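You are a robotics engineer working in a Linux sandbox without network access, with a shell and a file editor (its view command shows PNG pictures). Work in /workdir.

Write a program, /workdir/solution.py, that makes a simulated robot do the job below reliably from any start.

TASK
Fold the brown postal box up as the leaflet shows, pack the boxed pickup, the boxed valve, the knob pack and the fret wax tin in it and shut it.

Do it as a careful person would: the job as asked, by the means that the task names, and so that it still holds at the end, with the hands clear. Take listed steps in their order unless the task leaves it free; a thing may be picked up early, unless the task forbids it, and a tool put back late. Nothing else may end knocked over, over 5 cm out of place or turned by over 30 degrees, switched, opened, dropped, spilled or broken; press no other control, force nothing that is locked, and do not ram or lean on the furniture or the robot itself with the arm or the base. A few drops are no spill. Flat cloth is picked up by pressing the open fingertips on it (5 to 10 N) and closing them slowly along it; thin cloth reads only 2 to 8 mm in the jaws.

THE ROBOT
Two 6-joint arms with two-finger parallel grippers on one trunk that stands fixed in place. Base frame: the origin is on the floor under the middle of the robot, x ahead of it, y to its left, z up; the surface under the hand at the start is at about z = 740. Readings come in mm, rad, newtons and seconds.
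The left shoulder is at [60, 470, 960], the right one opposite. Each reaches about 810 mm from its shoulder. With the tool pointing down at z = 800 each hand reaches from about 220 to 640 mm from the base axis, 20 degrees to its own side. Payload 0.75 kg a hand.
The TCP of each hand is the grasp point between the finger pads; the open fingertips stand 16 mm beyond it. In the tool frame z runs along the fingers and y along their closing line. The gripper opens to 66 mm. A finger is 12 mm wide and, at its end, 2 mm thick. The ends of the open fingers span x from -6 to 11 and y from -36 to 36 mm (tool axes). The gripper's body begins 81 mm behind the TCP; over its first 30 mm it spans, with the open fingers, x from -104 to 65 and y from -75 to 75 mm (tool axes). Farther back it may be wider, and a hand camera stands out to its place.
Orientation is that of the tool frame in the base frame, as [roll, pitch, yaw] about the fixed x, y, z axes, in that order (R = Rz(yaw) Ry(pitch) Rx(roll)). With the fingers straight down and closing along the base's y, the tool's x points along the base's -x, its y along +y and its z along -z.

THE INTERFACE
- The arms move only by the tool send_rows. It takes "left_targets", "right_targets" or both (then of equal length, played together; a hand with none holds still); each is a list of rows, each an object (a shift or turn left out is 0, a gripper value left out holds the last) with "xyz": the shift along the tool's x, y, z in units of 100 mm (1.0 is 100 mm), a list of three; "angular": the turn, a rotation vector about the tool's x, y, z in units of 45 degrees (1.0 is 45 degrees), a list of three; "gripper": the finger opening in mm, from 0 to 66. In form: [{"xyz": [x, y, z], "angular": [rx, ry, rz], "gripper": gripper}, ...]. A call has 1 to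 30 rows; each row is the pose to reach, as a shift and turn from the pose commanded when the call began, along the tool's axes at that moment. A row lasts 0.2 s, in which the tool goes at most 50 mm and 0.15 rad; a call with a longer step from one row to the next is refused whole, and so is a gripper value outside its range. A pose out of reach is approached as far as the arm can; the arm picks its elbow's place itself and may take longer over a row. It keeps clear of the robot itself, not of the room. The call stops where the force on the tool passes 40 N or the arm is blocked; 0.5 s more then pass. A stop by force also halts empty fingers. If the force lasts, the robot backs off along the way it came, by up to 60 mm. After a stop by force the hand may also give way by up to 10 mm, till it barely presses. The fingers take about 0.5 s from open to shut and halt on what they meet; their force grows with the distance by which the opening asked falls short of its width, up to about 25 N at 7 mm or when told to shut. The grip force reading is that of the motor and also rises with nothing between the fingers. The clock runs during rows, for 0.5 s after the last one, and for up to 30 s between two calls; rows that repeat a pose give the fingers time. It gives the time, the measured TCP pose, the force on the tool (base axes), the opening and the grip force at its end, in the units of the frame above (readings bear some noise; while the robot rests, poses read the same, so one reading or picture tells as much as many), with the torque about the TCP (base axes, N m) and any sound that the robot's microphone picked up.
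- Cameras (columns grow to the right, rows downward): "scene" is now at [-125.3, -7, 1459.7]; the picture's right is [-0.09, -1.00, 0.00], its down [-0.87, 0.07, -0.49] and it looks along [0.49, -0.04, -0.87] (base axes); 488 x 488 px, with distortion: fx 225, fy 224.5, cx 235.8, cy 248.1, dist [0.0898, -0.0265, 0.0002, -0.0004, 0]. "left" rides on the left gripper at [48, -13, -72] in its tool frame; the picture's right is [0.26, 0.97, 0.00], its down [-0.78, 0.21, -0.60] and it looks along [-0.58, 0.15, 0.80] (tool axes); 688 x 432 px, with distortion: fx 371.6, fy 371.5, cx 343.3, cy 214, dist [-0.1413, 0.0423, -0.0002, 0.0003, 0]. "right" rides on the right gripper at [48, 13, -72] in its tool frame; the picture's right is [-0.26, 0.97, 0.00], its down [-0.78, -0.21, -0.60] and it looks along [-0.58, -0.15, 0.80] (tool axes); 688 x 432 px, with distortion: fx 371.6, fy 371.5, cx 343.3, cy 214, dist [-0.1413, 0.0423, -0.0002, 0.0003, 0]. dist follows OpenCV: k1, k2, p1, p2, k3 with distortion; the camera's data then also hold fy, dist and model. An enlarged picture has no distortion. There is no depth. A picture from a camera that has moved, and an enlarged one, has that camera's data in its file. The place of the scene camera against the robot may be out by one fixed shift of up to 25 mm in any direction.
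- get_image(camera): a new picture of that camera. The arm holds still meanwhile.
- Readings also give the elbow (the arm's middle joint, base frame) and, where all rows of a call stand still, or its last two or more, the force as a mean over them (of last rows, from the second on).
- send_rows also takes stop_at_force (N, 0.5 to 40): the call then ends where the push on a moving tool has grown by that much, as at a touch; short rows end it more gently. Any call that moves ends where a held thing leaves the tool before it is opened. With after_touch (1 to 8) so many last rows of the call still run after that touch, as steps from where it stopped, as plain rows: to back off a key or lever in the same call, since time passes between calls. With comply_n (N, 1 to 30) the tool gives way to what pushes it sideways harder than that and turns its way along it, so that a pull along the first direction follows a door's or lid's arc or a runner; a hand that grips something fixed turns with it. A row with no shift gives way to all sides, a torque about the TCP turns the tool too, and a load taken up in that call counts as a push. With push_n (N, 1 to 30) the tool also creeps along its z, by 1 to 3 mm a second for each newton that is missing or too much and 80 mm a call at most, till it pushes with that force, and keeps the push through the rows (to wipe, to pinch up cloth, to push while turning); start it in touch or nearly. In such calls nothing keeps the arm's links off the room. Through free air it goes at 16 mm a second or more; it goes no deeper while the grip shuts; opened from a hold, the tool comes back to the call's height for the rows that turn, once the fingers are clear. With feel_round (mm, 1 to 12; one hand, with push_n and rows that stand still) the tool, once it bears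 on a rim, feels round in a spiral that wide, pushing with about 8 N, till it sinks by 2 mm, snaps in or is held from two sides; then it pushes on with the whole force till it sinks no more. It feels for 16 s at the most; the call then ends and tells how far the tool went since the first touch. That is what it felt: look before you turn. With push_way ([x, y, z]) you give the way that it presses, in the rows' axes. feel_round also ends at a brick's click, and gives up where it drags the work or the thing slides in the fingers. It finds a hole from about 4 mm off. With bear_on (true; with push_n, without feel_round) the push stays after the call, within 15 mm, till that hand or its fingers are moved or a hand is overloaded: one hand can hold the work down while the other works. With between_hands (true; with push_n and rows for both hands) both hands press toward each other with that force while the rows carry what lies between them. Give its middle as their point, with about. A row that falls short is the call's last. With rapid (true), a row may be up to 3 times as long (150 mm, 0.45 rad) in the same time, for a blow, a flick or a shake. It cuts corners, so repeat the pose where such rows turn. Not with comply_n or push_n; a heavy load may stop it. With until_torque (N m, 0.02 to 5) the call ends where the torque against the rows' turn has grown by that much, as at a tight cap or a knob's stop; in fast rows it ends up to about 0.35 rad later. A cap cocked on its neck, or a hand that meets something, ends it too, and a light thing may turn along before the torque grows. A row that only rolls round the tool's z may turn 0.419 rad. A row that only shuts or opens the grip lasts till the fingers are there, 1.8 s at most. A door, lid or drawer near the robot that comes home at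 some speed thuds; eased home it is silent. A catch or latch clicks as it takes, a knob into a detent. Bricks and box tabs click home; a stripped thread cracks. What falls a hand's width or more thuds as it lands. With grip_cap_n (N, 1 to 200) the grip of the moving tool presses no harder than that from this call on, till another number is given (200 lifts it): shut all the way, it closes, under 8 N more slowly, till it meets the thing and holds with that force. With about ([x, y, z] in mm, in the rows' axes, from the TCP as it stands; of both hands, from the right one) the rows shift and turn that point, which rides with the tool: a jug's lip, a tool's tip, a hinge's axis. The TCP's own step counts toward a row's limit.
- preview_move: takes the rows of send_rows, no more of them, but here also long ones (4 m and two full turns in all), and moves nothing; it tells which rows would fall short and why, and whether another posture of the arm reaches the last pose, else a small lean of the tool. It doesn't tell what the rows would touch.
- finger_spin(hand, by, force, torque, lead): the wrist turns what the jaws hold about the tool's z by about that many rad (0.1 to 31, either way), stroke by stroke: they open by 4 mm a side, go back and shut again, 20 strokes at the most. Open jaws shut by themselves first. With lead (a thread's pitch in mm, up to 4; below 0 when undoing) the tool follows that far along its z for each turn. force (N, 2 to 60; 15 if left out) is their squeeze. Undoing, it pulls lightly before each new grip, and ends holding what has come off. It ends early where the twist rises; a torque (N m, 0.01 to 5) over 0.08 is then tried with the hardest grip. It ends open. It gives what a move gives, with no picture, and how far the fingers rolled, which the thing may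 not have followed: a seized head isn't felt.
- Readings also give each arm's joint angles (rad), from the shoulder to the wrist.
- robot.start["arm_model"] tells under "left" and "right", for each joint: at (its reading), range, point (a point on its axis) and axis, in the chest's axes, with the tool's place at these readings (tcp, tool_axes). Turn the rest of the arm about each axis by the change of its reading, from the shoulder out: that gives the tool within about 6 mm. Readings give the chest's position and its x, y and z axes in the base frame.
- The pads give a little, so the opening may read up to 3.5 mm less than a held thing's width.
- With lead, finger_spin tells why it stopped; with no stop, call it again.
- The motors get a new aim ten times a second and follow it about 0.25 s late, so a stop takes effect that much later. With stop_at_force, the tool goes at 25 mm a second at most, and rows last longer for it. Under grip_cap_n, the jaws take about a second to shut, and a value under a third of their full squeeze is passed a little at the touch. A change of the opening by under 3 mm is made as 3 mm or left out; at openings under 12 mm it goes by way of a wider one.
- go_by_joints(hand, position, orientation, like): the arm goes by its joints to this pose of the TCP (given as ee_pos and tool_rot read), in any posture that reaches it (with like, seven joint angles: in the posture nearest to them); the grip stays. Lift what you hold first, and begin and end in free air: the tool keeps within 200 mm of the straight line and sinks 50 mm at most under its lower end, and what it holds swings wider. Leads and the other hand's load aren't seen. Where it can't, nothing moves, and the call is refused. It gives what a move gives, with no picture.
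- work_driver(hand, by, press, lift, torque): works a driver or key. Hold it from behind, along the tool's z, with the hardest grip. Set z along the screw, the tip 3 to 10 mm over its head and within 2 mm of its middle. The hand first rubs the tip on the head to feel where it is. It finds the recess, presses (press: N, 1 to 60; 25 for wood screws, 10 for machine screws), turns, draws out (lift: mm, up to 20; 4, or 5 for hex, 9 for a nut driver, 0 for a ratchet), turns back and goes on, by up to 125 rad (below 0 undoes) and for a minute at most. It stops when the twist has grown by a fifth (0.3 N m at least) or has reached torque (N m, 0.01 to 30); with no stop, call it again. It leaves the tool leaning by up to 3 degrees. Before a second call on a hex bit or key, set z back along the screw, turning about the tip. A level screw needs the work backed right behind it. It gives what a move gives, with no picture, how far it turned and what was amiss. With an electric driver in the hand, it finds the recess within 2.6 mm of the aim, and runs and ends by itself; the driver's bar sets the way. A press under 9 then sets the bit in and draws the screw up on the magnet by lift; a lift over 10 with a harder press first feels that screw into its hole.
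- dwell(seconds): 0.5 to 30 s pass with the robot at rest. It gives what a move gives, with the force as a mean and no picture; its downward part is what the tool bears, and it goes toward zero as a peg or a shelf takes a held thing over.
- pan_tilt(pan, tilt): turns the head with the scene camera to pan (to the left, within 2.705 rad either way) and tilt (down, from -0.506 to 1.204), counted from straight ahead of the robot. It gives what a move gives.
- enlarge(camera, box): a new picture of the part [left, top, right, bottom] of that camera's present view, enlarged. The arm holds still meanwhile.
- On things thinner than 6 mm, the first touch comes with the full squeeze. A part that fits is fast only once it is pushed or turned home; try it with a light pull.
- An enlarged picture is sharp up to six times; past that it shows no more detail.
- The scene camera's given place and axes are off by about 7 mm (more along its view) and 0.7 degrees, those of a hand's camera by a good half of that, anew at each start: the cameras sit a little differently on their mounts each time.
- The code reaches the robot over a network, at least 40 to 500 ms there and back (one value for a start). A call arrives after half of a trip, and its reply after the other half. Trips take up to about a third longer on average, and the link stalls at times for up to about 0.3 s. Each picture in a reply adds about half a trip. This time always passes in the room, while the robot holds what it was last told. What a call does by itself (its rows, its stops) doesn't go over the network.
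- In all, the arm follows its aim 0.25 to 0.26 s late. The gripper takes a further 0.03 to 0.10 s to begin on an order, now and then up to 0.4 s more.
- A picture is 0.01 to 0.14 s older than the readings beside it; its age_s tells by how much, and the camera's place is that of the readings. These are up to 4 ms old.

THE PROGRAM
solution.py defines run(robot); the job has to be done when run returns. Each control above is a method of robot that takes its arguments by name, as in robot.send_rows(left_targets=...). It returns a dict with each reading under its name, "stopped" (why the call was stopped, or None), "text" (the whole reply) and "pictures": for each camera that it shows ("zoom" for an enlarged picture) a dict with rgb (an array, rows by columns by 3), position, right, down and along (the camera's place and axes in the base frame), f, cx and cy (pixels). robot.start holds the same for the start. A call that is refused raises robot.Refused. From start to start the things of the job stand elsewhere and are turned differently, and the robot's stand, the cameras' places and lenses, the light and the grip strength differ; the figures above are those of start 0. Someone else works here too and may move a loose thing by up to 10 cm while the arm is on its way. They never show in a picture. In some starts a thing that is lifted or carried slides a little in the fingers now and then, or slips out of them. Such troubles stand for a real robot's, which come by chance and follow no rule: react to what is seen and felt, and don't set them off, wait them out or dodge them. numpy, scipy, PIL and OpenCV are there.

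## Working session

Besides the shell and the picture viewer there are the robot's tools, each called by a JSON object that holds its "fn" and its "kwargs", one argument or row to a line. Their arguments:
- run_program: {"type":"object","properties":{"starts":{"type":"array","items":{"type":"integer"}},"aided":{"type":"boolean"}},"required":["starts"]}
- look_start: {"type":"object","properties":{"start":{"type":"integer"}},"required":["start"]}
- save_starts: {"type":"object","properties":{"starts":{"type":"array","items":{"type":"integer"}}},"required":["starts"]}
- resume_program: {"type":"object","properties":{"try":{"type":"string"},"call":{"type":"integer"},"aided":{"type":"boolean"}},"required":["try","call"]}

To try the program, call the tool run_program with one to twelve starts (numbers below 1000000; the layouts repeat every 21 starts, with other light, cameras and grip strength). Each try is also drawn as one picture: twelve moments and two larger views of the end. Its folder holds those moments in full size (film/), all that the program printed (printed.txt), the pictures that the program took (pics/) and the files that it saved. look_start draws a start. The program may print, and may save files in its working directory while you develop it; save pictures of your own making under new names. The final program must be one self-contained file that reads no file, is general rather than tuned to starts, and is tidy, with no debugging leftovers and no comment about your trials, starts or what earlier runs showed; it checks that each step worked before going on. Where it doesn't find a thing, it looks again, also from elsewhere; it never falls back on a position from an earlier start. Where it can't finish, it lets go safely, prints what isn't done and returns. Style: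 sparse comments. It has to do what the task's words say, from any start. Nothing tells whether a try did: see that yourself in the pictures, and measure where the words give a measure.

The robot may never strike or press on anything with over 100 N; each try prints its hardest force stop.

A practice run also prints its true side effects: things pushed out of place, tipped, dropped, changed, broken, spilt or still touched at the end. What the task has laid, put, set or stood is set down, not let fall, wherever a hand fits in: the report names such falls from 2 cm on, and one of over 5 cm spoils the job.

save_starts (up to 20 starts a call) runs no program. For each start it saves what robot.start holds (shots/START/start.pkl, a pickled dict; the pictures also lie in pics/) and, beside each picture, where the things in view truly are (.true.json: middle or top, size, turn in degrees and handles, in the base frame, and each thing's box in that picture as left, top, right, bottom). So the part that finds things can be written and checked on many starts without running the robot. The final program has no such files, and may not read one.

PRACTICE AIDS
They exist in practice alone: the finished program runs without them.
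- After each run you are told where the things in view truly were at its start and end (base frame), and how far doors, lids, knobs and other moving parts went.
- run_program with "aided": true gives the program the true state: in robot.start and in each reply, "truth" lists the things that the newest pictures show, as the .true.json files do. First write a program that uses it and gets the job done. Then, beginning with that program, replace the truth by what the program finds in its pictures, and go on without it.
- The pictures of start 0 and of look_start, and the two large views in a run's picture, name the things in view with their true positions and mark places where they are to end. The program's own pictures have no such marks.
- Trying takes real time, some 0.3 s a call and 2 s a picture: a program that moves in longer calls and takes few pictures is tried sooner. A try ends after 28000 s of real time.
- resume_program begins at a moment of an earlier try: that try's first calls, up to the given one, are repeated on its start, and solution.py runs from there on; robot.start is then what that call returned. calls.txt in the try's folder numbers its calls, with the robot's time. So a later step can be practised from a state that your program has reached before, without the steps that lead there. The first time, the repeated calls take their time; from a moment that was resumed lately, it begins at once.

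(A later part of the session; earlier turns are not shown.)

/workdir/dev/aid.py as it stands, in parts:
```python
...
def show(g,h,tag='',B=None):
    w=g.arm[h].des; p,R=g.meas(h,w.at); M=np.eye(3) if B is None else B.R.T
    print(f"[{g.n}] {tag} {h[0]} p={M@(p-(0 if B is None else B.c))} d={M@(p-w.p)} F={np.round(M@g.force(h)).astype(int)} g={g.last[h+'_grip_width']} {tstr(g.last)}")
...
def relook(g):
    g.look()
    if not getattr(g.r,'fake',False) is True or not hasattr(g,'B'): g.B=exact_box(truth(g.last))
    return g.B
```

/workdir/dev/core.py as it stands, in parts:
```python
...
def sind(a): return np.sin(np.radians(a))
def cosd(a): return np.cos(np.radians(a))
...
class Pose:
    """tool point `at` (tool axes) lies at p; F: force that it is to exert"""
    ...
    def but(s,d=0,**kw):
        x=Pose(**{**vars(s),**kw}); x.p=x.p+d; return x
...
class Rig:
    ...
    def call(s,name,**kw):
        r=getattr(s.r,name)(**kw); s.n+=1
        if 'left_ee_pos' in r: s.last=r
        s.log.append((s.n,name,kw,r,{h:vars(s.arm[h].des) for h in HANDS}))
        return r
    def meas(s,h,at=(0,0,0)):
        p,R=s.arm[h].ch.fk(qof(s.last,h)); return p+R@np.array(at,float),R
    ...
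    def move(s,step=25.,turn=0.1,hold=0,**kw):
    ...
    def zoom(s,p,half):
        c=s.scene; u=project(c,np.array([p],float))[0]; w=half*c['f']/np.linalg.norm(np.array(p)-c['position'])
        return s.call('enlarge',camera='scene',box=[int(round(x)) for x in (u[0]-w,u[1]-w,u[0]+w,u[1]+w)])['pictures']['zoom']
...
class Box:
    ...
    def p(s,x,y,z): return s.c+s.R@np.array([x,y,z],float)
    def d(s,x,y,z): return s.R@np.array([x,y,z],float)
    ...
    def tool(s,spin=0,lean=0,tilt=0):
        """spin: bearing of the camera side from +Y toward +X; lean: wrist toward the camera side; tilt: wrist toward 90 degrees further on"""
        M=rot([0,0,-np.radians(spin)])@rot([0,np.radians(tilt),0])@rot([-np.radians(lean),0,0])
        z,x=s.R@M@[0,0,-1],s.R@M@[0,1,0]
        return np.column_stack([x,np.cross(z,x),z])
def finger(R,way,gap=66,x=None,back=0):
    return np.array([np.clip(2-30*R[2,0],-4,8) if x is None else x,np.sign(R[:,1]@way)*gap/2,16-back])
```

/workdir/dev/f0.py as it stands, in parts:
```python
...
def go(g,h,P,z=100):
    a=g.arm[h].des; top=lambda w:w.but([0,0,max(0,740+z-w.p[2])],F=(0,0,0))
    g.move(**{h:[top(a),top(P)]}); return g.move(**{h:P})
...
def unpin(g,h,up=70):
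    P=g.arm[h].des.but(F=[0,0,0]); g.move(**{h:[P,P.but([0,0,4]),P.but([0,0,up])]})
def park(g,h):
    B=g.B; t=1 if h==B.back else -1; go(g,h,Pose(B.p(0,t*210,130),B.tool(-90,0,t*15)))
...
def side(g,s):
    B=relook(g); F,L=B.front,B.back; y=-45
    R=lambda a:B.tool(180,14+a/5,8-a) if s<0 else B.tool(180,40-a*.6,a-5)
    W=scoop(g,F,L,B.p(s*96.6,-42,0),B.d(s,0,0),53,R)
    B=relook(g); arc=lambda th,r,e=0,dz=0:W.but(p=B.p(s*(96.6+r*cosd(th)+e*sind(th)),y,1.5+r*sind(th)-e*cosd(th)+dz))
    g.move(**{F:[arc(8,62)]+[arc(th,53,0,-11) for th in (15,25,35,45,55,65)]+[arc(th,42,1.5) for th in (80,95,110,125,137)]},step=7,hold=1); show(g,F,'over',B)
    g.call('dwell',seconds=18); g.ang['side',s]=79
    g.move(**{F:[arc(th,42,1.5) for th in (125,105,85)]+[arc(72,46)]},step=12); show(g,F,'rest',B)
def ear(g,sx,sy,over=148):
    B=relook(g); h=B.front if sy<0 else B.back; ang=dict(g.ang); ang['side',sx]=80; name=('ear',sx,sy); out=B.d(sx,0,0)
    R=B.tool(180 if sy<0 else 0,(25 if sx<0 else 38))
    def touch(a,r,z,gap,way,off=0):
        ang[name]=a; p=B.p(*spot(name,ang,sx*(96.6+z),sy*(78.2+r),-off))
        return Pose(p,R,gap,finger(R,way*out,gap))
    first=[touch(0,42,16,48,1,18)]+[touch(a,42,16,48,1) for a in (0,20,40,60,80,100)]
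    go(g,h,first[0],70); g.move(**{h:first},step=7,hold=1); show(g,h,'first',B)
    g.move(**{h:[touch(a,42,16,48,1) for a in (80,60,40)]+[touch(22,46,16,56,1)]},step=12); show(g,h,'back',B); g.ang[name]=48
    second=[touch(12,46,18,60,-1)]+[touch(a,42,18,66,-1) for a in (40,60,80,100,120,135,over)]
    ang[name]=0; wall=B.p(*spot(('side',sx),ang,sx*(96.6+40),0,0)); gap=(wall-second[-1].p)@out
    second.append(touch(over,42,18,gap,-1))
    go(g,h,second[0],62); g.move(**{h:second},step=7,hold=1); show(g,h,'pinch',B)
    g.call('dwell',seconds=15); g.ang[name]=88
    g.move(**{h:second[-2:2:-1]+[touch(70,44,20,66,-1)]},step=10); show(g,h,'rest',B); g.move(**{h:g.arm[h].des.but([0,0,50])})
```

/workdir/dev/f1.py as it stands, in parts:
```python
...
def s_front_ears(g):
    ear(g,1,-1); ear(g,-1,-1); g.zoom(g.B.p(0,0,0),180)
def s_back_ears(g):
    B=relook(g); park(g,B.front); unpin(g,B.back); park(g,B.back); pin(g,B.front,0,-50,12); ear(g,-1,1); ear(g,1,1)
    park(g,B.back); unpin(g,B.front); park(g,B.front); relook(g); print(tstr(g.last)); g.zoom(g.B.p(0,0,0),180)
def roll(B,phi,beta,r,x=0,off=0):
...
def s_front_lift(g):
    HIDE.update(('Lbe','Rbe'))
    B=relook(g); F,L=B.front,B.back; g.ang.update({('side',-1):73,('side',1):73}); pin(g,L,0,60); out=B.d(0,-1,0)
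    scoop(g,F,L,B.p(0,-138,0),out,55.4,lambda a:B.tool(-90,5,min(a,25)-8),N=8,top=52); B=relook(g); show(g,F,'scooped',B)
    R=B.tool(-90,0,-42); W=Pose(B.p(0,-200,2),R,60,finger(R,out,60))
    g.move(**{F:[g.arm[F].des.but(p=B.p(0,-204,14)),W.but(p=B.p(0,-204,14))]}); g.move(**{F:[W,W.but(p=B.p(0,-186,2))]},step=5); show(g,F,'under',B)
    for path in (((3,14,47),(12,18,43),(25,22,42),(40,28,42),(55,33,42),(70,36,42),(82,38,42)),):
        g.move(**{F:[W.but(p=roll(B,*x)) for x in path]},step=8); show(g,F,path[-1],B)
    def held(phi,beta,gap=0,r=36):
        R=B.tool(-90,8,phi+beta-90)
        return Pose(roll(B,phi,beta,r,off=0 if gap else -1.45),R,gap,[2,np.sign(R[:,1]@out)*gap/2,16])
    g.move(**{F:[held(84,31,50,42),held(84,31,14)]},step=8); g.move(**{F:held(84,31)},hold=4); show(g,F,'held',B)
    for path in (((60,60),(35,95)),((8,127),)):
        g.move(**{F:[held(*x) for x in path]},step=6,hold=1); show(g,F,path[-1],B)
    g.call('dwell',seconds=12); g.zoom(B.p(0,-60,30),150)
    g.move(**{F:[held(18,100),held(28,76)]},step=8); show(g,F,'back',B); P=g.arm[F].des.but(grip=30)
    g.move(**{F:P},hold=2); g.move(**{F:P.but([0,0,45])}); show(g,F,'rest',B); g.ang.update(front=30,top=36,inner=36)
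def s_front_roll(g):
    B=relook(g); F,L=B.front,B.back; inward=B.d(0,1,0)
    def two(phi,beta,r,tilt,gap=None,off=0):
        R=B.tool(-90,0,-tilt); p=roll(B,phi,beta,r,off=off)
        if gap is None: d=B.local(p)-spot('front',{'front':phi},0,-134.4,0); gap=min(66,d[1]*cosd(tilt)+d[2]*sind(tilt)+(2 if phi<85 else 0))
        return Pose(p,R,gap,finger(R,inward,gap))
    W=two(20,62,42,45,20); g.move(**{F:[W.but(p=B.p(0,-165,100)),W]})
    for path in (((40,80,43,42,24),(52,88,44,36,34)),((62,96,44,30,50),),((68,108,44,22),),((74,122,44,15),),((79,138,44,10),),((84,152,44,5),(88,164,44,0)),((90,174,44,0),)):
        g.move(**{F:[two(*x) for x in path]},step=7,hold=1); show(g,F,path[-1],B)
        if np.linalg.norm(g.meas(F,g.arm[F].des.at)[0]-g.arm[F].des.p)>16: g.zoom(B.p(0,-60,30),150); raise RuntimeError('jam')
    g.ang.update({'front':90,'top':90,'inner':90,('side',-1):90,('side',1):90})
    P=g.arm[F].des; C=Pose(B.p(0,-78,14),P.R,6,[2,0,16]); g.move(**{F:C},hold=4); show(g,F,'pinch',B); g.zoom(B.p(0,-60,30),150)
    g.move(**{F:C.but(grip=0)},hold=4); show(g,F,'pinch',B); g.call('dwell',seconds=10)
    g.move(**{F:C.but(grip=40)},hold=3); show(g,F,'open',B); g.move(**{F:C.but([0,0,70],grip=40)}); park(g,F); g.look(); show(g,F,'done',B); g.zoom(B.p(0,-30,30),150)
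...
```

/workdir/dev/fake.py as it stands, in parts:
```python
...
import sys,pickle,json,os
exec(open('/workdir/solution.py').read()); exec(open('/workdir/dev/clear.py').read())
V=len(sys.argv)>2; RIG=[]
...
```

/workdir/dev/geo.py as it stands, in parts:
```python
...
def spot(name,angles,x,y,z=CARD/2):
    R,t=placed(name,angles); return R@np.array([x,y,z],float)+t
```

{"fn": "resume_program", "kwargs": {
  "try": "021_start0",
  "call": 105,
  "aided": true
}}

```text
start 0: the program ran to its end; ended at 415 s after 30 calls; force stops 0; side effects: spares box is still touched; spares box inner is still touched; picture: runs/024_start0/film.png
truly, at the start (base frame, mm): brown postal box middle [436.0, -85.0, 741.0], turned 2.0 degrees; boxed pickup middle [492.0, -532.0, 752.0], turned 61.0 degrees; brown postal box inside top [436.0, -83.0, 743.0], turned 2.0 degrees; boxed valve middle [292.0, -380.0, 753.0], turned 47.0 degrees; knob pack middle [282.0, 264.0, 751.0], turned 91.0 degrees; fret wax tin middle [428.0, 317.0, 750.0], turned -113.0 degrees; brown postal box left lid wing middle [316.0, 125.0, 741.0], turned to 0.0 degrees (shut 90.0, open 0.0); brown postal box left back ear middle [309.0, 18.0, 741.0], turned to 0.0 degrees (shut 90.0, open 0.0); brown postal box lid middle [428.0, 126.0, 741.0], turned to 0.0 degrees (shut 90.0, open 0.0); brown postal box back wall middle [432.0, 23.0, 741.0], turned to -0.0 degrees (shut 90.0, open 0.0); brown postal box inner wall middle [443.0, -252.0, 741.0], turned to -0.0 degrees (shut 90.0, open 0.0); brown postal box wall top middle [442.0, -223.0, 741.0], turned to -0.0 degrees (shut 90.0, open 0.0); brown postal box lid flap middle [424.0, 225.0, 741.0], turned to 0.0 degrees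 (shut 90.0, open 0.0); brown postal box left side middle [313.0, -90.0, 741.0], turned to 0.0 degrees (shut 90.0, open 0.0); brown postal box front wall middle [440.0, -193.0, 741.0], turned to -0.0 degrees (shut 90.0, open 0.0); brown postal box right lid wing middle [540.0, 134.0, 741.0], turned to 0.0 degrees (shut 90.0, open 0.0)
truly, at the end (base frame, mm): brown postal box middle [420.0, -38.0, 741.0], turned -2.0 degrees; boxed pickup middle [492.0, -532.0, 752.0], turned 61.0 degrees; brown postal box inside top [420.0, -36.0, 743.0], turned -2.0 degrees; boxed valve middle [292.0, -380.0, 753.0], turned 47.0 degrees; knob pack middle [281.0, 265.0, 751.0], turned 92.0 degrees; fret wax tin middle [428.0, 320.0, 750.0], turned -114.0 degrees; brown postal box inner wall middle [418.0, -97.0, 801.0], turned to 84.0 degrees (shut 90.0, open 0.0); brown postal box wall top middle [417.0, -123.0, 798.0], turned to 11.3 degrees (shut 90.0, open 0.0); brown postal box back wall middle [425.0, 70.0, 741.0], turned to 0.2 degrees (shut 90.0, open 0.0); brown postal box front wall middle [417.0, -121.0, 768.0], turned to 85.5 degrees (shut 90.0, open 0.0); brown postal box right back ear middle [498.0, 38.0, 774.0], turned to 88.3 degrees (shut 90.0, open 0.0); brown postal box left back ear middle [350.0, 44.0, 774.0], turned to 89.0 degrees (shut 90.0, open 0.0); brown postal box right front ear middle [496.0, -104.0, 773.0], turned to 121.4 degrees (shut 90.0, open 0.0); brown postal box left front ear middle [341.0, -100.0, 773.0], turned to 116.5 degrees (shut 90.0, open 0.0); brown postal box right side middle [523.0, -42.0, 767.0], turned to 76.3 degrees (shut 90.0, open 0.0); brown postal box left side middle [318.0, -33.0, 767.0], turned to 77.1 degrees (shut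 90.0, open 0.0)
truly, parts that move: brown postal box left lid wing turns from 90 (shut) to 0 (open) degrees: 0 at the start, 0 to 0.1 on the way, 0.1 at the end; brown postal box left back ear turns from 90 (shut) to 0 (open) degrees: 0 at the start, 0 to 89 on the way, 89 at the end; brown postal box lid turns from 90 (shut) to 0 (open) degrees: 0 at the start, -0.1 to 0 on the way, -0.1 at the end; brown postal box back wall turns from 90 (shut) to 0 (open) degrees: -0 at the start, -0 to 0.2 on the way, 0.2 at the end; brown postal box inner wall turns from 90 (shut) to 0 (open) degrees: -0 at the start, -0 to 104.2 on the way, 84 at the end; brown postal box wall top turns from 90 (shut) to 0 (open) degrees: -0 at the start, -0 to 19.6 on the way, 11.3 at the end; brown postal box lid flap turns from 90 (shut) to 0 (open) degrees: 0 at the start, 0 to 0.1 on the way, 0.1 at the end; brown postal box left side turns from 90 (shut) to 0 (open) degrees: 0 at the start, 0 to 77.1 on the way, 77.1 at the end
== stage 4 s_front_lift call 106
[113] edge r p=[  -0.9 -191.     0.3] d=[-0.9  2.4  0.3] F=[ -6 -12   8] g=61.2 box=419,-38,741,-3,0 Ls=73 Rs=71 Lfe=88 Rfe=87
[114] r=54.6 a=47 r p=[   0.9 -173.    39.8] d=[ 0.9 -3.2 -3.8] F=[ -6 -16   6] g=62.8 box=420,-38,741,-2,0 Ls=73 Rs=71 Lfe=88 Rfe=87 wt=20 iw=28
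[116] scooped r p=[  -2.  -199.     8.1] d=[-0.6 -0.  -0.9] F=[1 1 3] g=60.1 box=420,-38,741,-2,0 Ls=73 Rs=71 Lfe=88 Rfe=87 wt=4 iw=9
[118] under r p=[   0.8 -186.1    1.9] d=[ 0.8 -0.1 -0.1] F=[-5 -3  3] g=60.1 box=420,-38,741,-2,0 Ls=73 Rs=71 Lfe=88 Rfe=87 wt=4 iw=9
[119] (82, 38, 42) r p=[  1.1 -74.1  90. ] d=[ 1.1 -2.7 -1.6] F=[-7 -5  3] g=60.1 box=420,-38,741,-2,0 Ls=73 Rs=71 Lfe=88 Rfe=87 fw=84 wt=13 iw=18
[121] held r p=[  0.6 -75.3  84.6] d=[ 0.6 -1.5 -2.5] F=[ 7 11  1] g=2.0 box=420,-38,741,-2,0 Ls=73 Rs=71 Lfe=88 Rfe=87 fw=83 wt=12 iw=19
[122] (35, 95) r p=[   0.2 -107.4   62.8] d=[ 0.2 -0.3  1.9] F=[-5 -9  6] g=2.0 box=420,-38,741,-2,0 Ls=73 Rs=71 Lfe=88 Rfe=87 fw=42 wt=20 iw=66
[123] (8, 127) r p=[   0.7 -118.7   36.9] d=[ 0.7 -3.   1. ] F=[ -9 -13   6] g=2.0 box=420,-38,741,-2,0 Ls=73 Rs=71 Lfe=88 Rfe=87 fw=16 wt=18 iw=102
[126] back r p=[   0.8 -125.3   58.3] d=[ 0.8 -1.3 -2.5] F=[8 9 0] g=2.0 box=420,-38,741,-2,0 Ls=73 Rs=71 Lfe=88 Rfe=87 fw=32 wt=8 iw=64
[128] rest r p=[   0.2 -126.2  103.2] d=[ 0.2 -2.1 -2.6] F=[ 0  0 -5] g=30.0 box=420,-38,741,-2,0 Ls=73 Rs=71 Lfe=88 Rfe=87 fw=32 wt=8 iw=62
== stage 5 s_front_roll call 128
[131] (52, 88, 44, 36, 34) r p=[  2.4 -87.6  75.5] d=[ 2.4 -1.6  0.5] F=[-5 -4  4] g=33.5 box=420,-38,741,-2,0 Ls=73 Rs=71 Lfe=88 Rfe=87 fw=58 wt=9 iw=72
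[132] (62, 96, 44, 30, 50) r p=[  2.3 -71.   71. ] d=[ 2.3 -0.8  1.2] F=[-3 -5  4] g=50.3 box=420,-38,741,-2,0 Ls=73 Rs=71 Lfe=88 Rfe=87 fw=64 wt=11 iw=84
[133] (68, 108, 44, 22) r p=[  2.5 -57.2  67.6] d=[2.5 3.6 7.3] F=[-6 -4  7] g=44.1 box=420,-38,741,-2,0 Ls=73 Rs=72 Lfe=99 Rfe=103 fw=74 wt=11 iw=84
[134] (74, 122, 44, 15) r p=[  2.6 -46.2  61.7] d=[ 2.6  9.  13.4] F=[-5 -3 11] g=42.1 box=420,-38,741,-2,0 Ls=77 Rs=76 Lfe=116 Rfe=121 fw=85 wt=11 iw=84
ERR jam
```

```bash
cd /workdir/dev
python3 - <<'E'
s=open('f1.py').read()
a=s.index("    g.move(**{F:P},hold=2)"); b=s.index("    P=g.arm[F].des; C=Pose")
s=s[:a]+'''    g.move(**{F:P},hold=2); show(g,F,'rest',B); g.ang.update(front=32,top=8,inner=62)
def s_front_roll(g):
    B=relook(g); F,L=B.front,B.back; inward=B.d(0,1,0); R=B.tool(-90,0,-40)
    under=lambda phi,r=50,off=0:Pose(B.p(*spot('front',{'front':phi},0,-81.6-r,-off)),R,66,finger(R,-inward,66))
    def two(phi,wt,iw,tilt,r=36,slack=0):
        R=B.tool(-90,0,-tilt); p=spot('inner',{'front':phi,'top':wt,'inner':iw},0,-141.4-r,0)
        gap=((p[1]+81.6)*sind(phi)+p[2]*cosd(phi)+1.45)/sind(phi+tilt)+slack
        return Pose(B.p(*p),R,gap,finger(R,inward,gap))
    M=B.tool(-90,0,-12); g.move(**{F:[g.arm[F].des.but(grip=50),Pose(B.p(0,-148,26),M,66,finger(M,-inward,66)),under(18)]})
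    g.move(**{F:[under(x) for x in (35,50,62,74,82,87)]},step=7,hold=1); show(g,F,'up',B); g.ang.update(front=87)
    for path in (((87,8,62,40),(87,10,82,28)),((87,15,105,16),),((87,35,110,8),),((88,60,103,3),),((89,80,93,0),)):
        g.move(**{F:[two(*x) for x in path]},step=6,hold=1); show(g,F,path[-1],B)
        if np.linalg.norm(g.meas(F,g.arm[F].des.at)[0]-g.arm[F].des.p)>20: g.zoom(B.p(0,-60,30),150); raise RuntimeError('jam')
    g.ang.update({'front':90,'top':90,'inner':90,('side',-1):90,('side',1):90})
'''+s[b:]
open('f1.py','w').write(s)
s=open('clear.py').read(); print(s)
E
./b.sh core.py geo.py aid.py cals.py RES.py f0.py f1.py; python3 fake.py 0 | sed 's/l.rail-table:19//' | grep -v '^  #[0-9]* [a-z_]* $' | tail -14
```

```text
from scipy.spatial import cKDTree
def boxpts(x,y,z,s=7):
    g=[np.linspace(a,b,max(2,int(abs(b-a)/s)+2)) for a,b in (x,y,z)]; P=np.stack(np.meshgrid(*g,indexing='ij'),-1)
    m=np.ones(P.shape[:3],bool); m[1:-1,1:-1,1:-1]=False; return P[m]
BODY={'rail':boxpts((-28,28),(-77,77),(-125,-81)),'d405':np.vstack([boxpts((-111,-60),(-22,22),(-150,-94)),boxpts((-62,-20),(-16,16),(-160,-120))]),
      'body':boxpts((-32,32),(-42,42),(-225,-120)),'cam':np.vstack([boxpts((42,66),(-24,24),(-95,-68)),boxpts((25,45),(-15,15),(-105,-88))])}
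def fingerpts(g):
    P=[]
    for d in np.arange(0,98,3.):
        w=min(6+.3*d,29); a,b=.096*min(d,60),min(2+.46*d,25)
        for x in np.linspace(2-w,2+w,int(w/2)+2):
            for y in (a,b): P+=[(x,g/2+y,16-d),(x,-g/2-y,16-d)]
        for y in np.linspace(a,b,4)[1:-1]:
            for x in (2-w,2+w): P+=[(x,g/2+y,16-d),(x,-g/2-y,16-d)]
    return np.array(P)
def panelpts(name):
    import cv2
    poly=np.array(PANELS[name][3],np.float32); lo,hi=poly.min(0),poly.max(0)
    P=[(x,y) for x in np.arange(lo[0],hi[0],2.5) for y in np.arange(lo[1],hi[1],2.5) if cv2.pointPolygonTest(poly,(float(x),float(y)),False)>0]
    for a,b in zip(poly,np.roll(poly,1,0)): P+=list(np.linspace(a,b,int(np.linalg.norm(a-b)/1.5)+2))
    return np.c_[np.array(P),np.full(len(P),1.45)]
TREES={n:cKDTree(panelpts(n)) for n in PANELS}
def handpts(arm,q,g):
    p,R,J,pts=arm.ch.fk(q,True); D={k:v@R.T+p for k,v in BODY.items()}; D['fing']=fingerpts(g)@R.T+p
    a=unit(pts[4]-pts[2]); u=unit(np.cross(a,[0,0,1])); v=np.cross(a,u)
    D['fore']=np.array([pts[2]+(pts[4]-pts[2])*t+32*(u*np.cos(f)+v*np.sin(f)) for t in np.linspace(0.2,1.08,24) for f in np.arange(0,6.28,.4)])
    return D
def clearances(H,B,ang,out):
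    def put(k,d):
        if d<out.get(k,1e9): out[k]=d
    R_=np.vstack(list(H['right'].values())); lab=np.concatenate([[k]*len(v) for k,v in H['right'].items()]); T=cKDTree(R_)
    for k,v in H['left'].items():
        d,i=T.query(v,distance_upper_bound=30); j=d.argmin()
        if d[j]<25: put(f'HANDS l.{k}-r.{lab[i[j]]}',d[j])
    for h in H:
        for k,v in H[h].items():
            if k!='fing' and v[:,2].min()<762: put(f'{h[0]}.{k}-table',v[:,2].min()-740)
            d=np.hypot(np.maximum(v[:,0]-182,0),np.maximum(v[:,2]-833,0)).min()
            if d<30: put(f'{h[0]}.{k}-PLATE',d)
            d=(((615+(v[:,2]-740)*0.55)-v[:,0])+np.maximum(v[:,2]-1000,0)+np.maximum(abs(v[:,1]+50)-250,0)).min()
            if d<15: put(f'{h[0]}.{k}-leaflet',d)
            if B is None or v[:,2].min()>1020: continue
            loc=(v-B.c)@B.R
            for n in PANELS:
                R,t=placed(n,ang)
                if R[2,2]>.999 and t[2]<1: continue
                d=TREES[n].query((loc-t)@R,distance_upper_bound=15)[0].min()-1.45
                if d<(4 if k=='fing' else 10): put(f'{h[0]}.{k}-{"".join(map(str,n)) if isinstance(n,tuple) else n}',d)

  #91 ear l.fing-ear11:-1
box=436,-85,741,2,0 
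== stage 4 s_front_lift call 99
  #113 s_front_lift  HANDS l.rail-r.rail:21
== stage 5 s_front_roll call 120
  #123 s_front_roll  r.fing-front:-1 r.fing-top:-1 r.fing-inner:-1
  #124 s_front_roll  r.fing-front:0 r.fing-top:3 r.fing-inner:-1
  #125 s_front_roll  r.fing-front:0 r.fing-inner:-1
  #126 s_front_roll  r.fing-front:0 r.fing-inner:-1
  #127 s_front_roll  r.fing-front:-0 r.fing-top:3 r.fing-inner:-1
  #128 s_front_roll  r.fing-front:-0 r.fing-top:1 r.fing-inner:-1
  #129 s_front_roll  r.fing-front:-1 r.fing-top:2 r.fing-inner:-1
  #131 s_front_roll  r.fing-front:-1 r.fing-top:-0 r.fing-inner:-1
== stage 6 done call 138
```

```bash
cd /workdir/dev; sed -i 's/v\[:,2\].min()<762/v[:,2].min()<756/' clear.py
```

```text
(no output)
```

{"fn": "resume_program", "kwargs": {
  "try": "021_start0",
  "call": 105,
  "aided": true
}}

```text
start 0: the program ran to its end; ended at 412 s after 28 calls; force stops 0; side effects: spares box is still touched; spares box front is still touched; spares box roll is still touched; spares box inner is still touched; picture: runs/025_start0/film.png
truly, at the start (base frame, mm): brown postal box middle [436.0, -85.0, 741.0], turned 2.0 degrees; boxed pickup middle [492.0, -532.0, 752.0], turned 61.0 degrees; brown postal box inside top [436.0, -83.0, 743.0], turned 2.0 degrees; boxed valve middle [292.0, -380.0, 753.0], turned 47.0 degrees; knob pack middle [282.0, 264.0, 751.0], turned 91.0 degrees; fret wax tin middle [428.0, 317.0, 750.0], turned -113.0 degrees; brown postal box left lid wing middle [316.0, 125.0, 741.0], turned to 0.0 degrees (shut 90.0, open 0.0); brown postal box left back ear middle [309.0, 18.0, 741.0], turned to 0.0 degrees (shut 90.0, open 0.0); brown postal box lid middle [428.0, 126.0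, 741.0], turned to 0.0 degrees (shut 90.0, open 0.0); brown postal box back wall middle [432.0, 23.0, 741.0], turned to -0.0 degrees (shut 90.0, open 0.0); brown postal box inner wall middle [443.0, -252.0, 741.0], turned to -0.0 degrees (shut 90.0, open 0.0); brown postal box wall top middle [442.0, -223.0, 741.0], turned to -0.0 degrees (shut 90.0, open 0.0); brown postal box lid flap middle [424.0, 225.0, 741.0], turned to 0.0 degrees (shut 90.0, open 0.0); brown postal box left side middle [313.0, -90.0, 741.0], turned to 0.0 degrees (shut 90.0, open 0.0); brown postal box front wall middle [440.0, -193.0, 741.0], turned to -0.0 degrees (shut 90.0, open 0.0); brown postal box right lid wing middle [540.0, 134.0, 741.0], turned to 0.0 degrees (shut 90.0, open 0.0)
truly, at the end (base frame, mm): brown postal box middle [420.0, -38.0, 741.0], turned -2.0 degrees; boxed pickup middle [492.0, -532.0, 752.0], turned 61.0 degrees; brown postal box inside top [420.0, -36.0, 743.0], turned -2.0 degrees; boxed valve middle [292.0, -380.0, 753.0], turned 47.0 degrees; knob pack middle [281.0, 265.0, 751.0], turned 92.0 degrees; fret wax tin middle [428.0, 320.0, 750.0], turned -114.0 degrees; brown postal box inner wall middle [418.0, -88.0, 805.0], turned to 69.6 degrees (shut 90.0, open 0.0); brown postal box wall top middle [417.0, -115.0, 798.0], turned to 8.6 degrees (shut 90.0, open 0.0); brown postal box back wall middle [425.0, 71.0, 742.0], turned to 0.3 degrees (shut 90.0, open 0.0); brown postal box front wall middle [417.0, -117.0, 768.0], turned to 93.9 degrees (shut 90.0, open 0.0); brown postal box right back ear middle [499.0, 38.0, 775.0], turned to 88.3 degrees (shut 90.0, open 0.0); brown postal box left back ear middle [349.0, 44.0, 774.0], turned to 89.0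 degrees (shut 90.0, open 0.0); brown postal box right front ear middle [494.0, -110.0, 775.0], turned to 107.6 degrees (shut 90.0, open 0.0); brown postal box left front ear middle [342.0, -105.0, 774.0], turned to 104.4 degrees (shut 90.0, open 0.0); brown postal box right side middle [524.0, -42.0, 767.0], turned to 74.5 degrees (shut 90.0, open 0.0); brown postal box left side middle [317.0, -33.0, 767.0], turned to 75.6 degrees (shut 90.0, open 0.0)
truly, parts that move: brown postal box left lid wing turns from 90 (shut) to 0 (open) degrees: 0 at the start, 0 to 0.1 on the way, 0.1 at the end; brown postal box left back ear turns from 90 (shut) to 0 (open) degrees: 0 at the start, 0 to 89 on the way, 89 at the end; brown postal box lid turns from 90 (shut) to 0 (open) degrees: 0 at the start, -0.1 to 0 on the way, -0.1 at the end; brown postal box back wall turns from 90 (shut) to 0 (open) degrees: -0 at the start, -0 to 0.3 on the way, 0.3 at the end; brown postal box inner wall turns from 90 (shut) to 0 (open) degrees: -0 at the start, -0 to 105.2 on the way, 69.6 at the end; brown postal box wall top turns from 90 (shut) to 0 (open) degrees: -0 at the start, -0 to 19.2 on the way, 8.6 at the end; brown postal box lid flap turns from 90 (shut) to 0 (open) degrees: 0 at the start, 0 to 0.1 on the way, 0.1 at the end; brown postal box left side turns from 90 (shut) to 0 (open) degrees: 0 at the start, 0 to 75.6 on the way, 75.6 at the end
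== stage 4 s_front_lift call 106
[113] edge r p=[  -0.4 -191.     1.1] d=[-0.4  2.4  1.1] F=[ -6 -12   8] g=61.2 box=419,-38,741,-3,0 Ls=73 Rs=71 Lfe=88 Rfe=87
[114] r=55.1 a=51 r p=[   0.6 -170.3   42.8] d=[ 0.6 -0.7 -0.9] F=[ -6 -16   7] g=62.8 box=420,-38,741,-2,0 Ls=73 Rs=71 Lfe=88 Rfe=87 wt=19 iw=33
[116] scooped r p=[  -1.8 -199.1    8.1] d=[-0.3 -0.2 -0.9] F=[1 1 4] g=60.1 box=420,-38,741,-2,0 Ls=73 Rs=71 Lfe=88 Rfe=87 wt=4 iw=12
[118] under r p=[   1.1 -185.9    2.7] d=[1.1 0.1 0.7] F=[-4 -3  5] g=60.1 box=420,-38,741,-2,0 Ls=73 Rs=71 Lfe=88 Rfe=87 wt=4 iw=12
[119] (82, 38, 42) r p=[  1.4 -73.9  91.4] d=[ 1.4 -2.6 -0.2] F=[-5 -6  3] g=60.1 box=420,-38,741,-2,0 Ls=73 Rs=71 Lfe=88 Rfe=87 fw=82 wt=13 iw=22
[121] held r p=[  1.  -76.   84.5] d=[ 1.  -2.3 -2.7] F=[5 5 0] g=2.0 box=420,-38,742,-2,0 Ls=73 Rs=71 Lfe=88 Rfe=87 fw=84 wt=11 iw=20
[122] (35, 95) r p=[   0.8 -107.4   62.6] d=[ 0.8 -0.3  1.7] F=[-4 -9  4] g=2.0 box=420,-38,741,-2,0 Ls=73 Rs=71 Lfe=88 Rfe=87 fw=42 wt=19 iw=67
[123] (8, 127) r p=[   1.  -118.8   37.1] d=[ 1.  -3.2  1.2] F=[ -9 -13   6] g=2.0 box=420,-38,741,-2,0 Ls=73 Rs=71 Lfe=88 Rfe=87 fw=16 wt=18 iw=103
[126] back r p=[   0.3 -125.    58.2] d=[ 0.3 -1.  -2.6] F=[8 9 0] g=2.0 box=420,-38,741,-2,0 Ls=73 Rs=71 Lfe=88 Rfe=87 fw=31 wt=8 iw=64
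[127] rest r p=[   0.1 -125.4   58.8] d=[ 0.1 -1.3 -2. ] F=[ 4  6 -4] g=30.0 box=420,-38,741,-2,0 Ls=73 Rs=71 Lfe=88 Rfe=87 fw=31 wt=8 iw=62
== stage 5 s_front_roll call 127
[130] up r p=[  1.4 -88.3  50.2] d=[ 1.4 -2.6 -1.1] F=[-7 -7  2] g=65.9 box=420,-38,741,-2,0 Ls=73 Rs=71 Lfe=88 Rfe=88 fw=83 wt=7 iw=62
[131] (87, 10, 82, 28) r p=[  2.2 -43.1  72. ] d=[2.2 4.4 8.8] F=[-7 -4 10] g=43.3 box=420,-38,741,-2,0 Ls=74 Rs=72 Lfe=100 Rfe=103 fw=92 wt=7 iw=66
[132] (87, 15, 105, 16) r p=[  2.5 -42.3  66.8] d=[ 2.5  7.8 20.8] F=[-10 -10  21] g=38.6 box=420,-38,741,-2,0 Ls=75 Rs=74 Lfe=104 Rfe=107 fw=94 wt=9 iw=68
ERR jam
```

```bash
cd /workdir; cut -c1-200 runs/021_start0/printed.txt | sed 's/box=[^ ]* //' | grep -v edge; grep -h "over\|rest" runs/01[34]*/printed.txt | cut -c1-200 | head -20
```

```text
== stage 0 s_begin call 0

== stage 1 s_sides call 12
[21] r=52.2 a=40 r p=[-135.   -42.8   33.2] d=[-2.1 -0.8 -3.6] F=[-20 -10  10] g=61.6 Ls=38
[24] over r p=[-68.8 -41.8  32.1] d=[-1.9  3.2  0.9] F=[-7 -4  5] g=60.1 Ls=130
[26] rest r p=[-111.3  -45.3   43.7] d=[-0.5 -0.3 -1.6] F=[ 6  6 -3] g=60.1 Ls=80 Lfe=-1 Lbe=-1
[33] r=45.3 a=49 r p=[124.9 -41.6  34.4] d=[-8.6  0.4 -2.4] F=[4 0 5] g=59.3 Ls=80 Rs=3 Lbe=-1
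[36] r=48.8 a=46 r p=[125.6 -44.4  35.2] d=[-4.2 -2.4 -1.7] F=[8 1 4] g=58.9 Ls=80 Rs=13 Lbe=-1
[39] r=52.9 a=46 r p=[123.9 -45.1  37.8] d=[-1.2 -3.1  1. ] F=[12  4  1] g=61.6 Ls=80 Rs=56 Lbe=-1
[42] over r p=[ 73.7 -48.8  33.7] d=[ 6.8 -3.8  2.5] F=[11  4 -3] g=60.8 Ls=80 Rs=127 Lbe=-1
[44] rest r p=[110.6 -47.   43.3] d=[-0.2 -2.  -2. ] F=[-8 -4  2] g=60.1 Ls=80 Rs=76 Lbe=-1
== stage 2 s_front_ears call 44
[48] first r p=[ 58.7 -73.3  23.2] d=[ 0.3 -0.9 -1.3] F=[-6 -5  4] g=48.0 Ls=80 Rs=73 Lfe=-1 Rfe=107 Lbe=-1
[49] back r p=[  83.5 -121.1   19.2] d=[-0.2  0.3 -0.7] F=[-7 -3  2] g=56.2 Ls=80 Rs=73 Rfe=54 Lbe=-1
[52] pinch r p=[ 78.4 -45.7  21.6] d=[ 1.8 -2.4 -1.7] F=[ 9  4 -4] g=28.5 Ls=80 Rs=79 Rfe=151 Lbe=-1
[54] rest r p=[ 59.1 -95.8  25.1] d=[-0.8 -1.2 -3.1] F=[ 8  4 -6] g=65.9 Ls=80 Rs=71 Rfe=87 Lbe=-1
[59] first r p=[-57.4 -73.6  23.8] d=[ 1.  -1.3 -0.6] F=[-5 -5  1] g=47.6 Ls=78 Rs=71 Lfe=110 Rfe=87 Lbe=-1
[60] back r p=[ -82.4 -122.4   19.4] d=[ 1.3 -1.  -0.6] F=[ 4  4 -5] g=55.4 Ls=78 Rs=71 Lfe=56 Rfe=87 Lbe=-1
[63] pinch r p=[-76.8 -43.8  22.4] d=[-0.2 -0.4 -0.8] F=[-5 -5  2] g=26.1 Ls=80 Rs=71 Lfe=155 Lbe=-1
[65] rest r p=[-60.2 -94.7  27.2] d=[-0.4 -0.1 -1. ] F=[ 4  5 -4] g=65.5 Ls=73 Rs=71 Lfe=88 Lbe=-1
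== stage 3 s_back_ears call 67
[80] first l p=[-57.2  74.3  21.2] d=[ 1.2  2.  -3.2] F=[-6  7  2] g=48.0 Ls=78 Rs=71 Lfe=88 Rfe=87 Lbe=111
[81] back l p=[-84.2 122.8  18. ] d=[-0.5  1.4 -1.9] F=[ 6 -5 -4] g=56.2 Ls=78 Lfe=88 Rfe=87 Lbe=56
[84] pinch l p=[-78.   43.8  20.7] d=[-1.4  0.5 -2.5] F=[-6  6  3] g=28.5 Ls=78 Rs=71 Lfe=88 Rfe=87 Lbe=154
[86] rest l p=[-58.9  94.9  26.9] d=[ 0.9  0.2 -1.3] F=[ 5 -7 -4] g=65.5 Ls=73 Rs=71 Lfe=88 Rfe=87 Lbe=89
[91] first l p=[59.  73.6 22.1] d=[ 0.6  1.3 -2.4] F=[-8  7  3] g=48.0 Ls=73 Rs=73 Lfe=88 Rfe=87 Lbe=89 Rbe=109
[92] back l p=[ 84.5 121.4  18.3] d=[ 0.8  0.  -1.6] F=[-4  2  2] g=56.2 Rs=73 Lfe=88 Rfe=87 Rbe=55
[95] pinch l p=[76.5 44.4 17.8] d=[-0.1  1.1 -5.5] F=[15 -9 -4] g=28.5 Ls=73 Rs=79 Lfe=88 Rfe=87 Lbe=89 Rbe=152
[97] rest l p=[58.6 95.7 23.9] d=[-1.3  1.1 -4.3] F=[11 -7 -5] g=65.9 Ls=73 Rs=71 Lfe=88 Rfe=87 Rbe=89
Lbe=89 Rbe=88
== stage 4 done call 105
[20] rest r p=[-117.3  -40.    37.2] d=[-0.8 -0.  -1.6] F=[ 5  5 -5] g=65.9 box=438,-84,741,3,0 Ls=63
[22] rest r p=[-116.6  -41.3   36.2] d=[-0.1 -1.3 -2.6] F=[ 5  5 -4] g=65.9 box=438,-84,741,3,0 Ls=65
[36] rest r p=[114.7 -42.2  36.6] d=[ 0.8 -2.2 -2.3] F=[-9 -4  1] g=65.9 box=434,-85,741,1,0 Ls=52 Rs=64
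[38] rest r p=[114.2 -42.3  36.3] d=[ 0.3 -2.3 -2.6] F=[-8 -3  1] g=65.9 box=434,-85,741,1,0 Ls=52 Rs=66
[44] rest r p=[ 56.  -95.6  86.2] d=[-0.6 -1.2 -2.8] F=[ 0  0 -5] g=0.0 box=434,-85,741,1,0 Ls=52 Rs=45 Rfe=-2
[48] rest r p=[-56.4 -95.   87.3] d=[ 0.2 -0.4 -1.7] F=[ 0  1 -5] g=0.0 box=436,-84,741,2,0 Ls=63 Rs=45 Lfe=-2 Lbe=-1 fw=1 wt=1 iw=1
[59] rest l p=[56.4 92.7 83.9] d=[ 0.2  1.4 -5.1] F=[-1  0 -5] g=0.0 box=438,-82,741,3,0 Ls=63 Rs=43 Lfe=-1 Rfe=-1 Rbe=50 fw=1 wt=1 iw=1
[63] rest l p=[-57.9  93.4  99.4] d=[-1.1 -1.9 10.4] F=[ 0  0 -4] g=0.0 box=473,-107,741,-2,0 Ls=66 Rs=43 Lfe=-1 Lbe=1 Rbe=50 fw=1 wt=1 iw=1
[19] rest 0 r p=[-147.5  -40.2   30.1] d=[ 0.9 -0.2 -0.9] F=[ 4  5 -5] g=65.9 box=438,-84,741,3,0 Ls=46
[22] rest 0 r p=[-148.1  -39.8   30.5] d=[ 0.3  0.2 -0.5] F=[ 5  4 -4] g=65.9 box=438,-84,741,3,0 Ls=48
[25] rest 0 r p=[-148.1  -40.6   30.3] d=[ 0.2 -0.6 -0.7] F=[ 5  5 -4] g=65.9 box=438,-84,741,3,0 Ls=50
[29] rest 10 r p=[-148.4  -40.2   30.4] d=[-0.  -0.2 -0.6] F=[ 5  4 -5] g=65.9 box=438,-84,741,3,0 Ls=55
[34] rest 30 r p=[-148.2  -40.7   29.9] d=[ 0.2 -0.7 -1.1] F=[ 4  5 -4] g=65.9 box=438,-84,741,3,0 Ls=55
[39] rest 30 r p=[-147.9  -39.5   30.9] d=[ 0.5  0.5 -0.1] F=[ 5  4 -4] g=65.9 box=439,-84,741,3,0 Ls=56
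[43] rest 0 r p=[-147.8  -40.8   31.3] d=[ 0.6 -0.8  0.3] F=[ 5  4 -4] g=65.9 box=439,-84,741,3,0 Ls=64
[57] rest 0 r p=[144.6 -40.3  28.4] d=[-1.8 -0.3 -2.6] F=[-13  -5   2] g=65.9 box=435,-86,741,1,0 Ls=64 Rs=57
[60] rest 0 r p=[144.7 -40.7  27.5] d=[-1.6 -0.7 -3.5] F=[-13  -6   2] g=65.9 box=435,-86,741,1,0 Ls=64 Rs=68
[63] rest 0 r p=[144.9 -41.6  27.8] d=[-1.4 -1.6 -3.2] F=[-12  -5   1] g=65.9 box=435,-86,741,1,0 Ls=64 Rs=74 Rfe=-1 Rbe=-1
[66] rest 0 r p=[145.  -41.6  29.2] d=[-1.4 -1.6 -1.8] F=[-13  -6   1] g=65.9 box=435,-86,741,1,0 Ls=64 Rs=79 Rfe=-2 Rbe=-2
[70] rest 10 r p=[144.8 -40.7  28.3] d=[-1.6 -0.7 -2.7] F=[-13  -5   2] g=65.9 box=435,-86,741,1,0 Ls=64 Rs=85 Rfe=-6 Rbe=-6
```

```bash
cd /workdir/dev
python3 - <<'E'
s=open('f0.py').read()
s=s.replace("""    g.call('dwell',seconds=18); g.ang['side',s]=79
    g.move(**{F:[arc(th,42,1.5) for th in (125,105,85)]+[arc(72,46)]},step=12)""","""    for th in (146,155,164): g.move(**{F:arc(th,42,1.5)},step=4,hold=2); show(g,F,th,B)
    g.call('dwell',seconds=20); show(g,F,'held',B); g.ang['side',s]=86
    g.move(**{F:[arc(th,42,1.5) for th in (145,125,105,85)]+[arc(72,46)]},step=12)""")
s=s.replace("ang['side',sx]=80;","ang['side',sx]=86;")
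s=s.replace("def ear(","""def nudge(g,h,s):
    B=g.B; R=B.tool(180 if h==B.front else 0,25 if s<0 else 38); y=-30 if h==B.front else 30
    at=lambda x:Pose(B.p(s*x,y,42),R,60,finger(R,B.d(s,0,0),60))
    go(g,h,at(125),75); g.move(**{h:[at(106),at(98)]},step=4,hold=1); show(g,h,'nudge',B); g.move(**{h:[at(112),at(112).but([0,0,35])]}); show(g,h,'nudged',B)
def ear(""")
open('f0.py','w').write(s)
s=open('f1.py').read()
s=s.replace("ear(g,1,-1); ear(g,-1,-1);","ear(g,1,-1,135); ear(g,-1,-1,135);")
s=s.replace("    park(g,B.back); unpin(g,B.front);","    nudge(g,B.back,1); nudge(g,B.back,-1); park(g,B.back); unpin(g,B.front);")
s=s.replace("g.ang.update({('side',-1):73,('side',1):73}); ","")
open('f1.py','w').write(s)
E
python3 res.py 021_start0 1; ./b.sh core.py geo.py aid.py cals.py RES.py f0.py f1.py; python3 fake.py 0 | grep -v "ear [lr].fing-ear" | tail -40
```

```text
call 12
== stage 0 s_begin call 0
box=436,-85,741,2,0 
== stage 1 s_sides call 12
  #19 scoop r.rail-PLATE:17
  #20 scoop r.rail-PLATE:16
  #21 scoop r.rail-PLATE:22
  #22 scoop r.rail-PLATE:15
  #24 side r.rail-PLATE:19
  #29 side r.fing-side-1:-1
  #44 side r.fing-side1:-1
== stage 2 s_front_ears call 44
== stage 3 s_back_ears call 67
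  #101 nudge l.fing-side1:-1
  #105 nudge l.fing-side-1:-1
box=436,-85,741,2,0 
== stage 4 s_front_lift call 113
  #127 s_front_lift HANDS l.rail-r.rail:21
== stage 5 s_front_roll call 134
  #137 s_front_roll r.fing-front:-1 r.fing-top:-1 r.fing-inner:-1
  #138 s_front_roll r.fing-front:0 r.fing-top:3 r.fing-inner:-1
  #139 s_front_roll r.fing-front:0 r.fing-inner:-1
  #140 s_front_roll r.fing-front:0 r.fing-inner:-1
  #141 s_front_roll r.fing-front:-0 r.fing-top:3 r.fing-inner:-1
  #142 s_front_roll r.fing-front:-0 r.fing-top:1 r.fing-inner:-1
  #143 s_front_roll r.fing-front:-1 r.fing-top:2 r.fing-inner:-1
  #145 s_front_roll r.fing-front:-1 r.fing-top:-0 r.fing-inner:-1
== stage 6 done call 152
```

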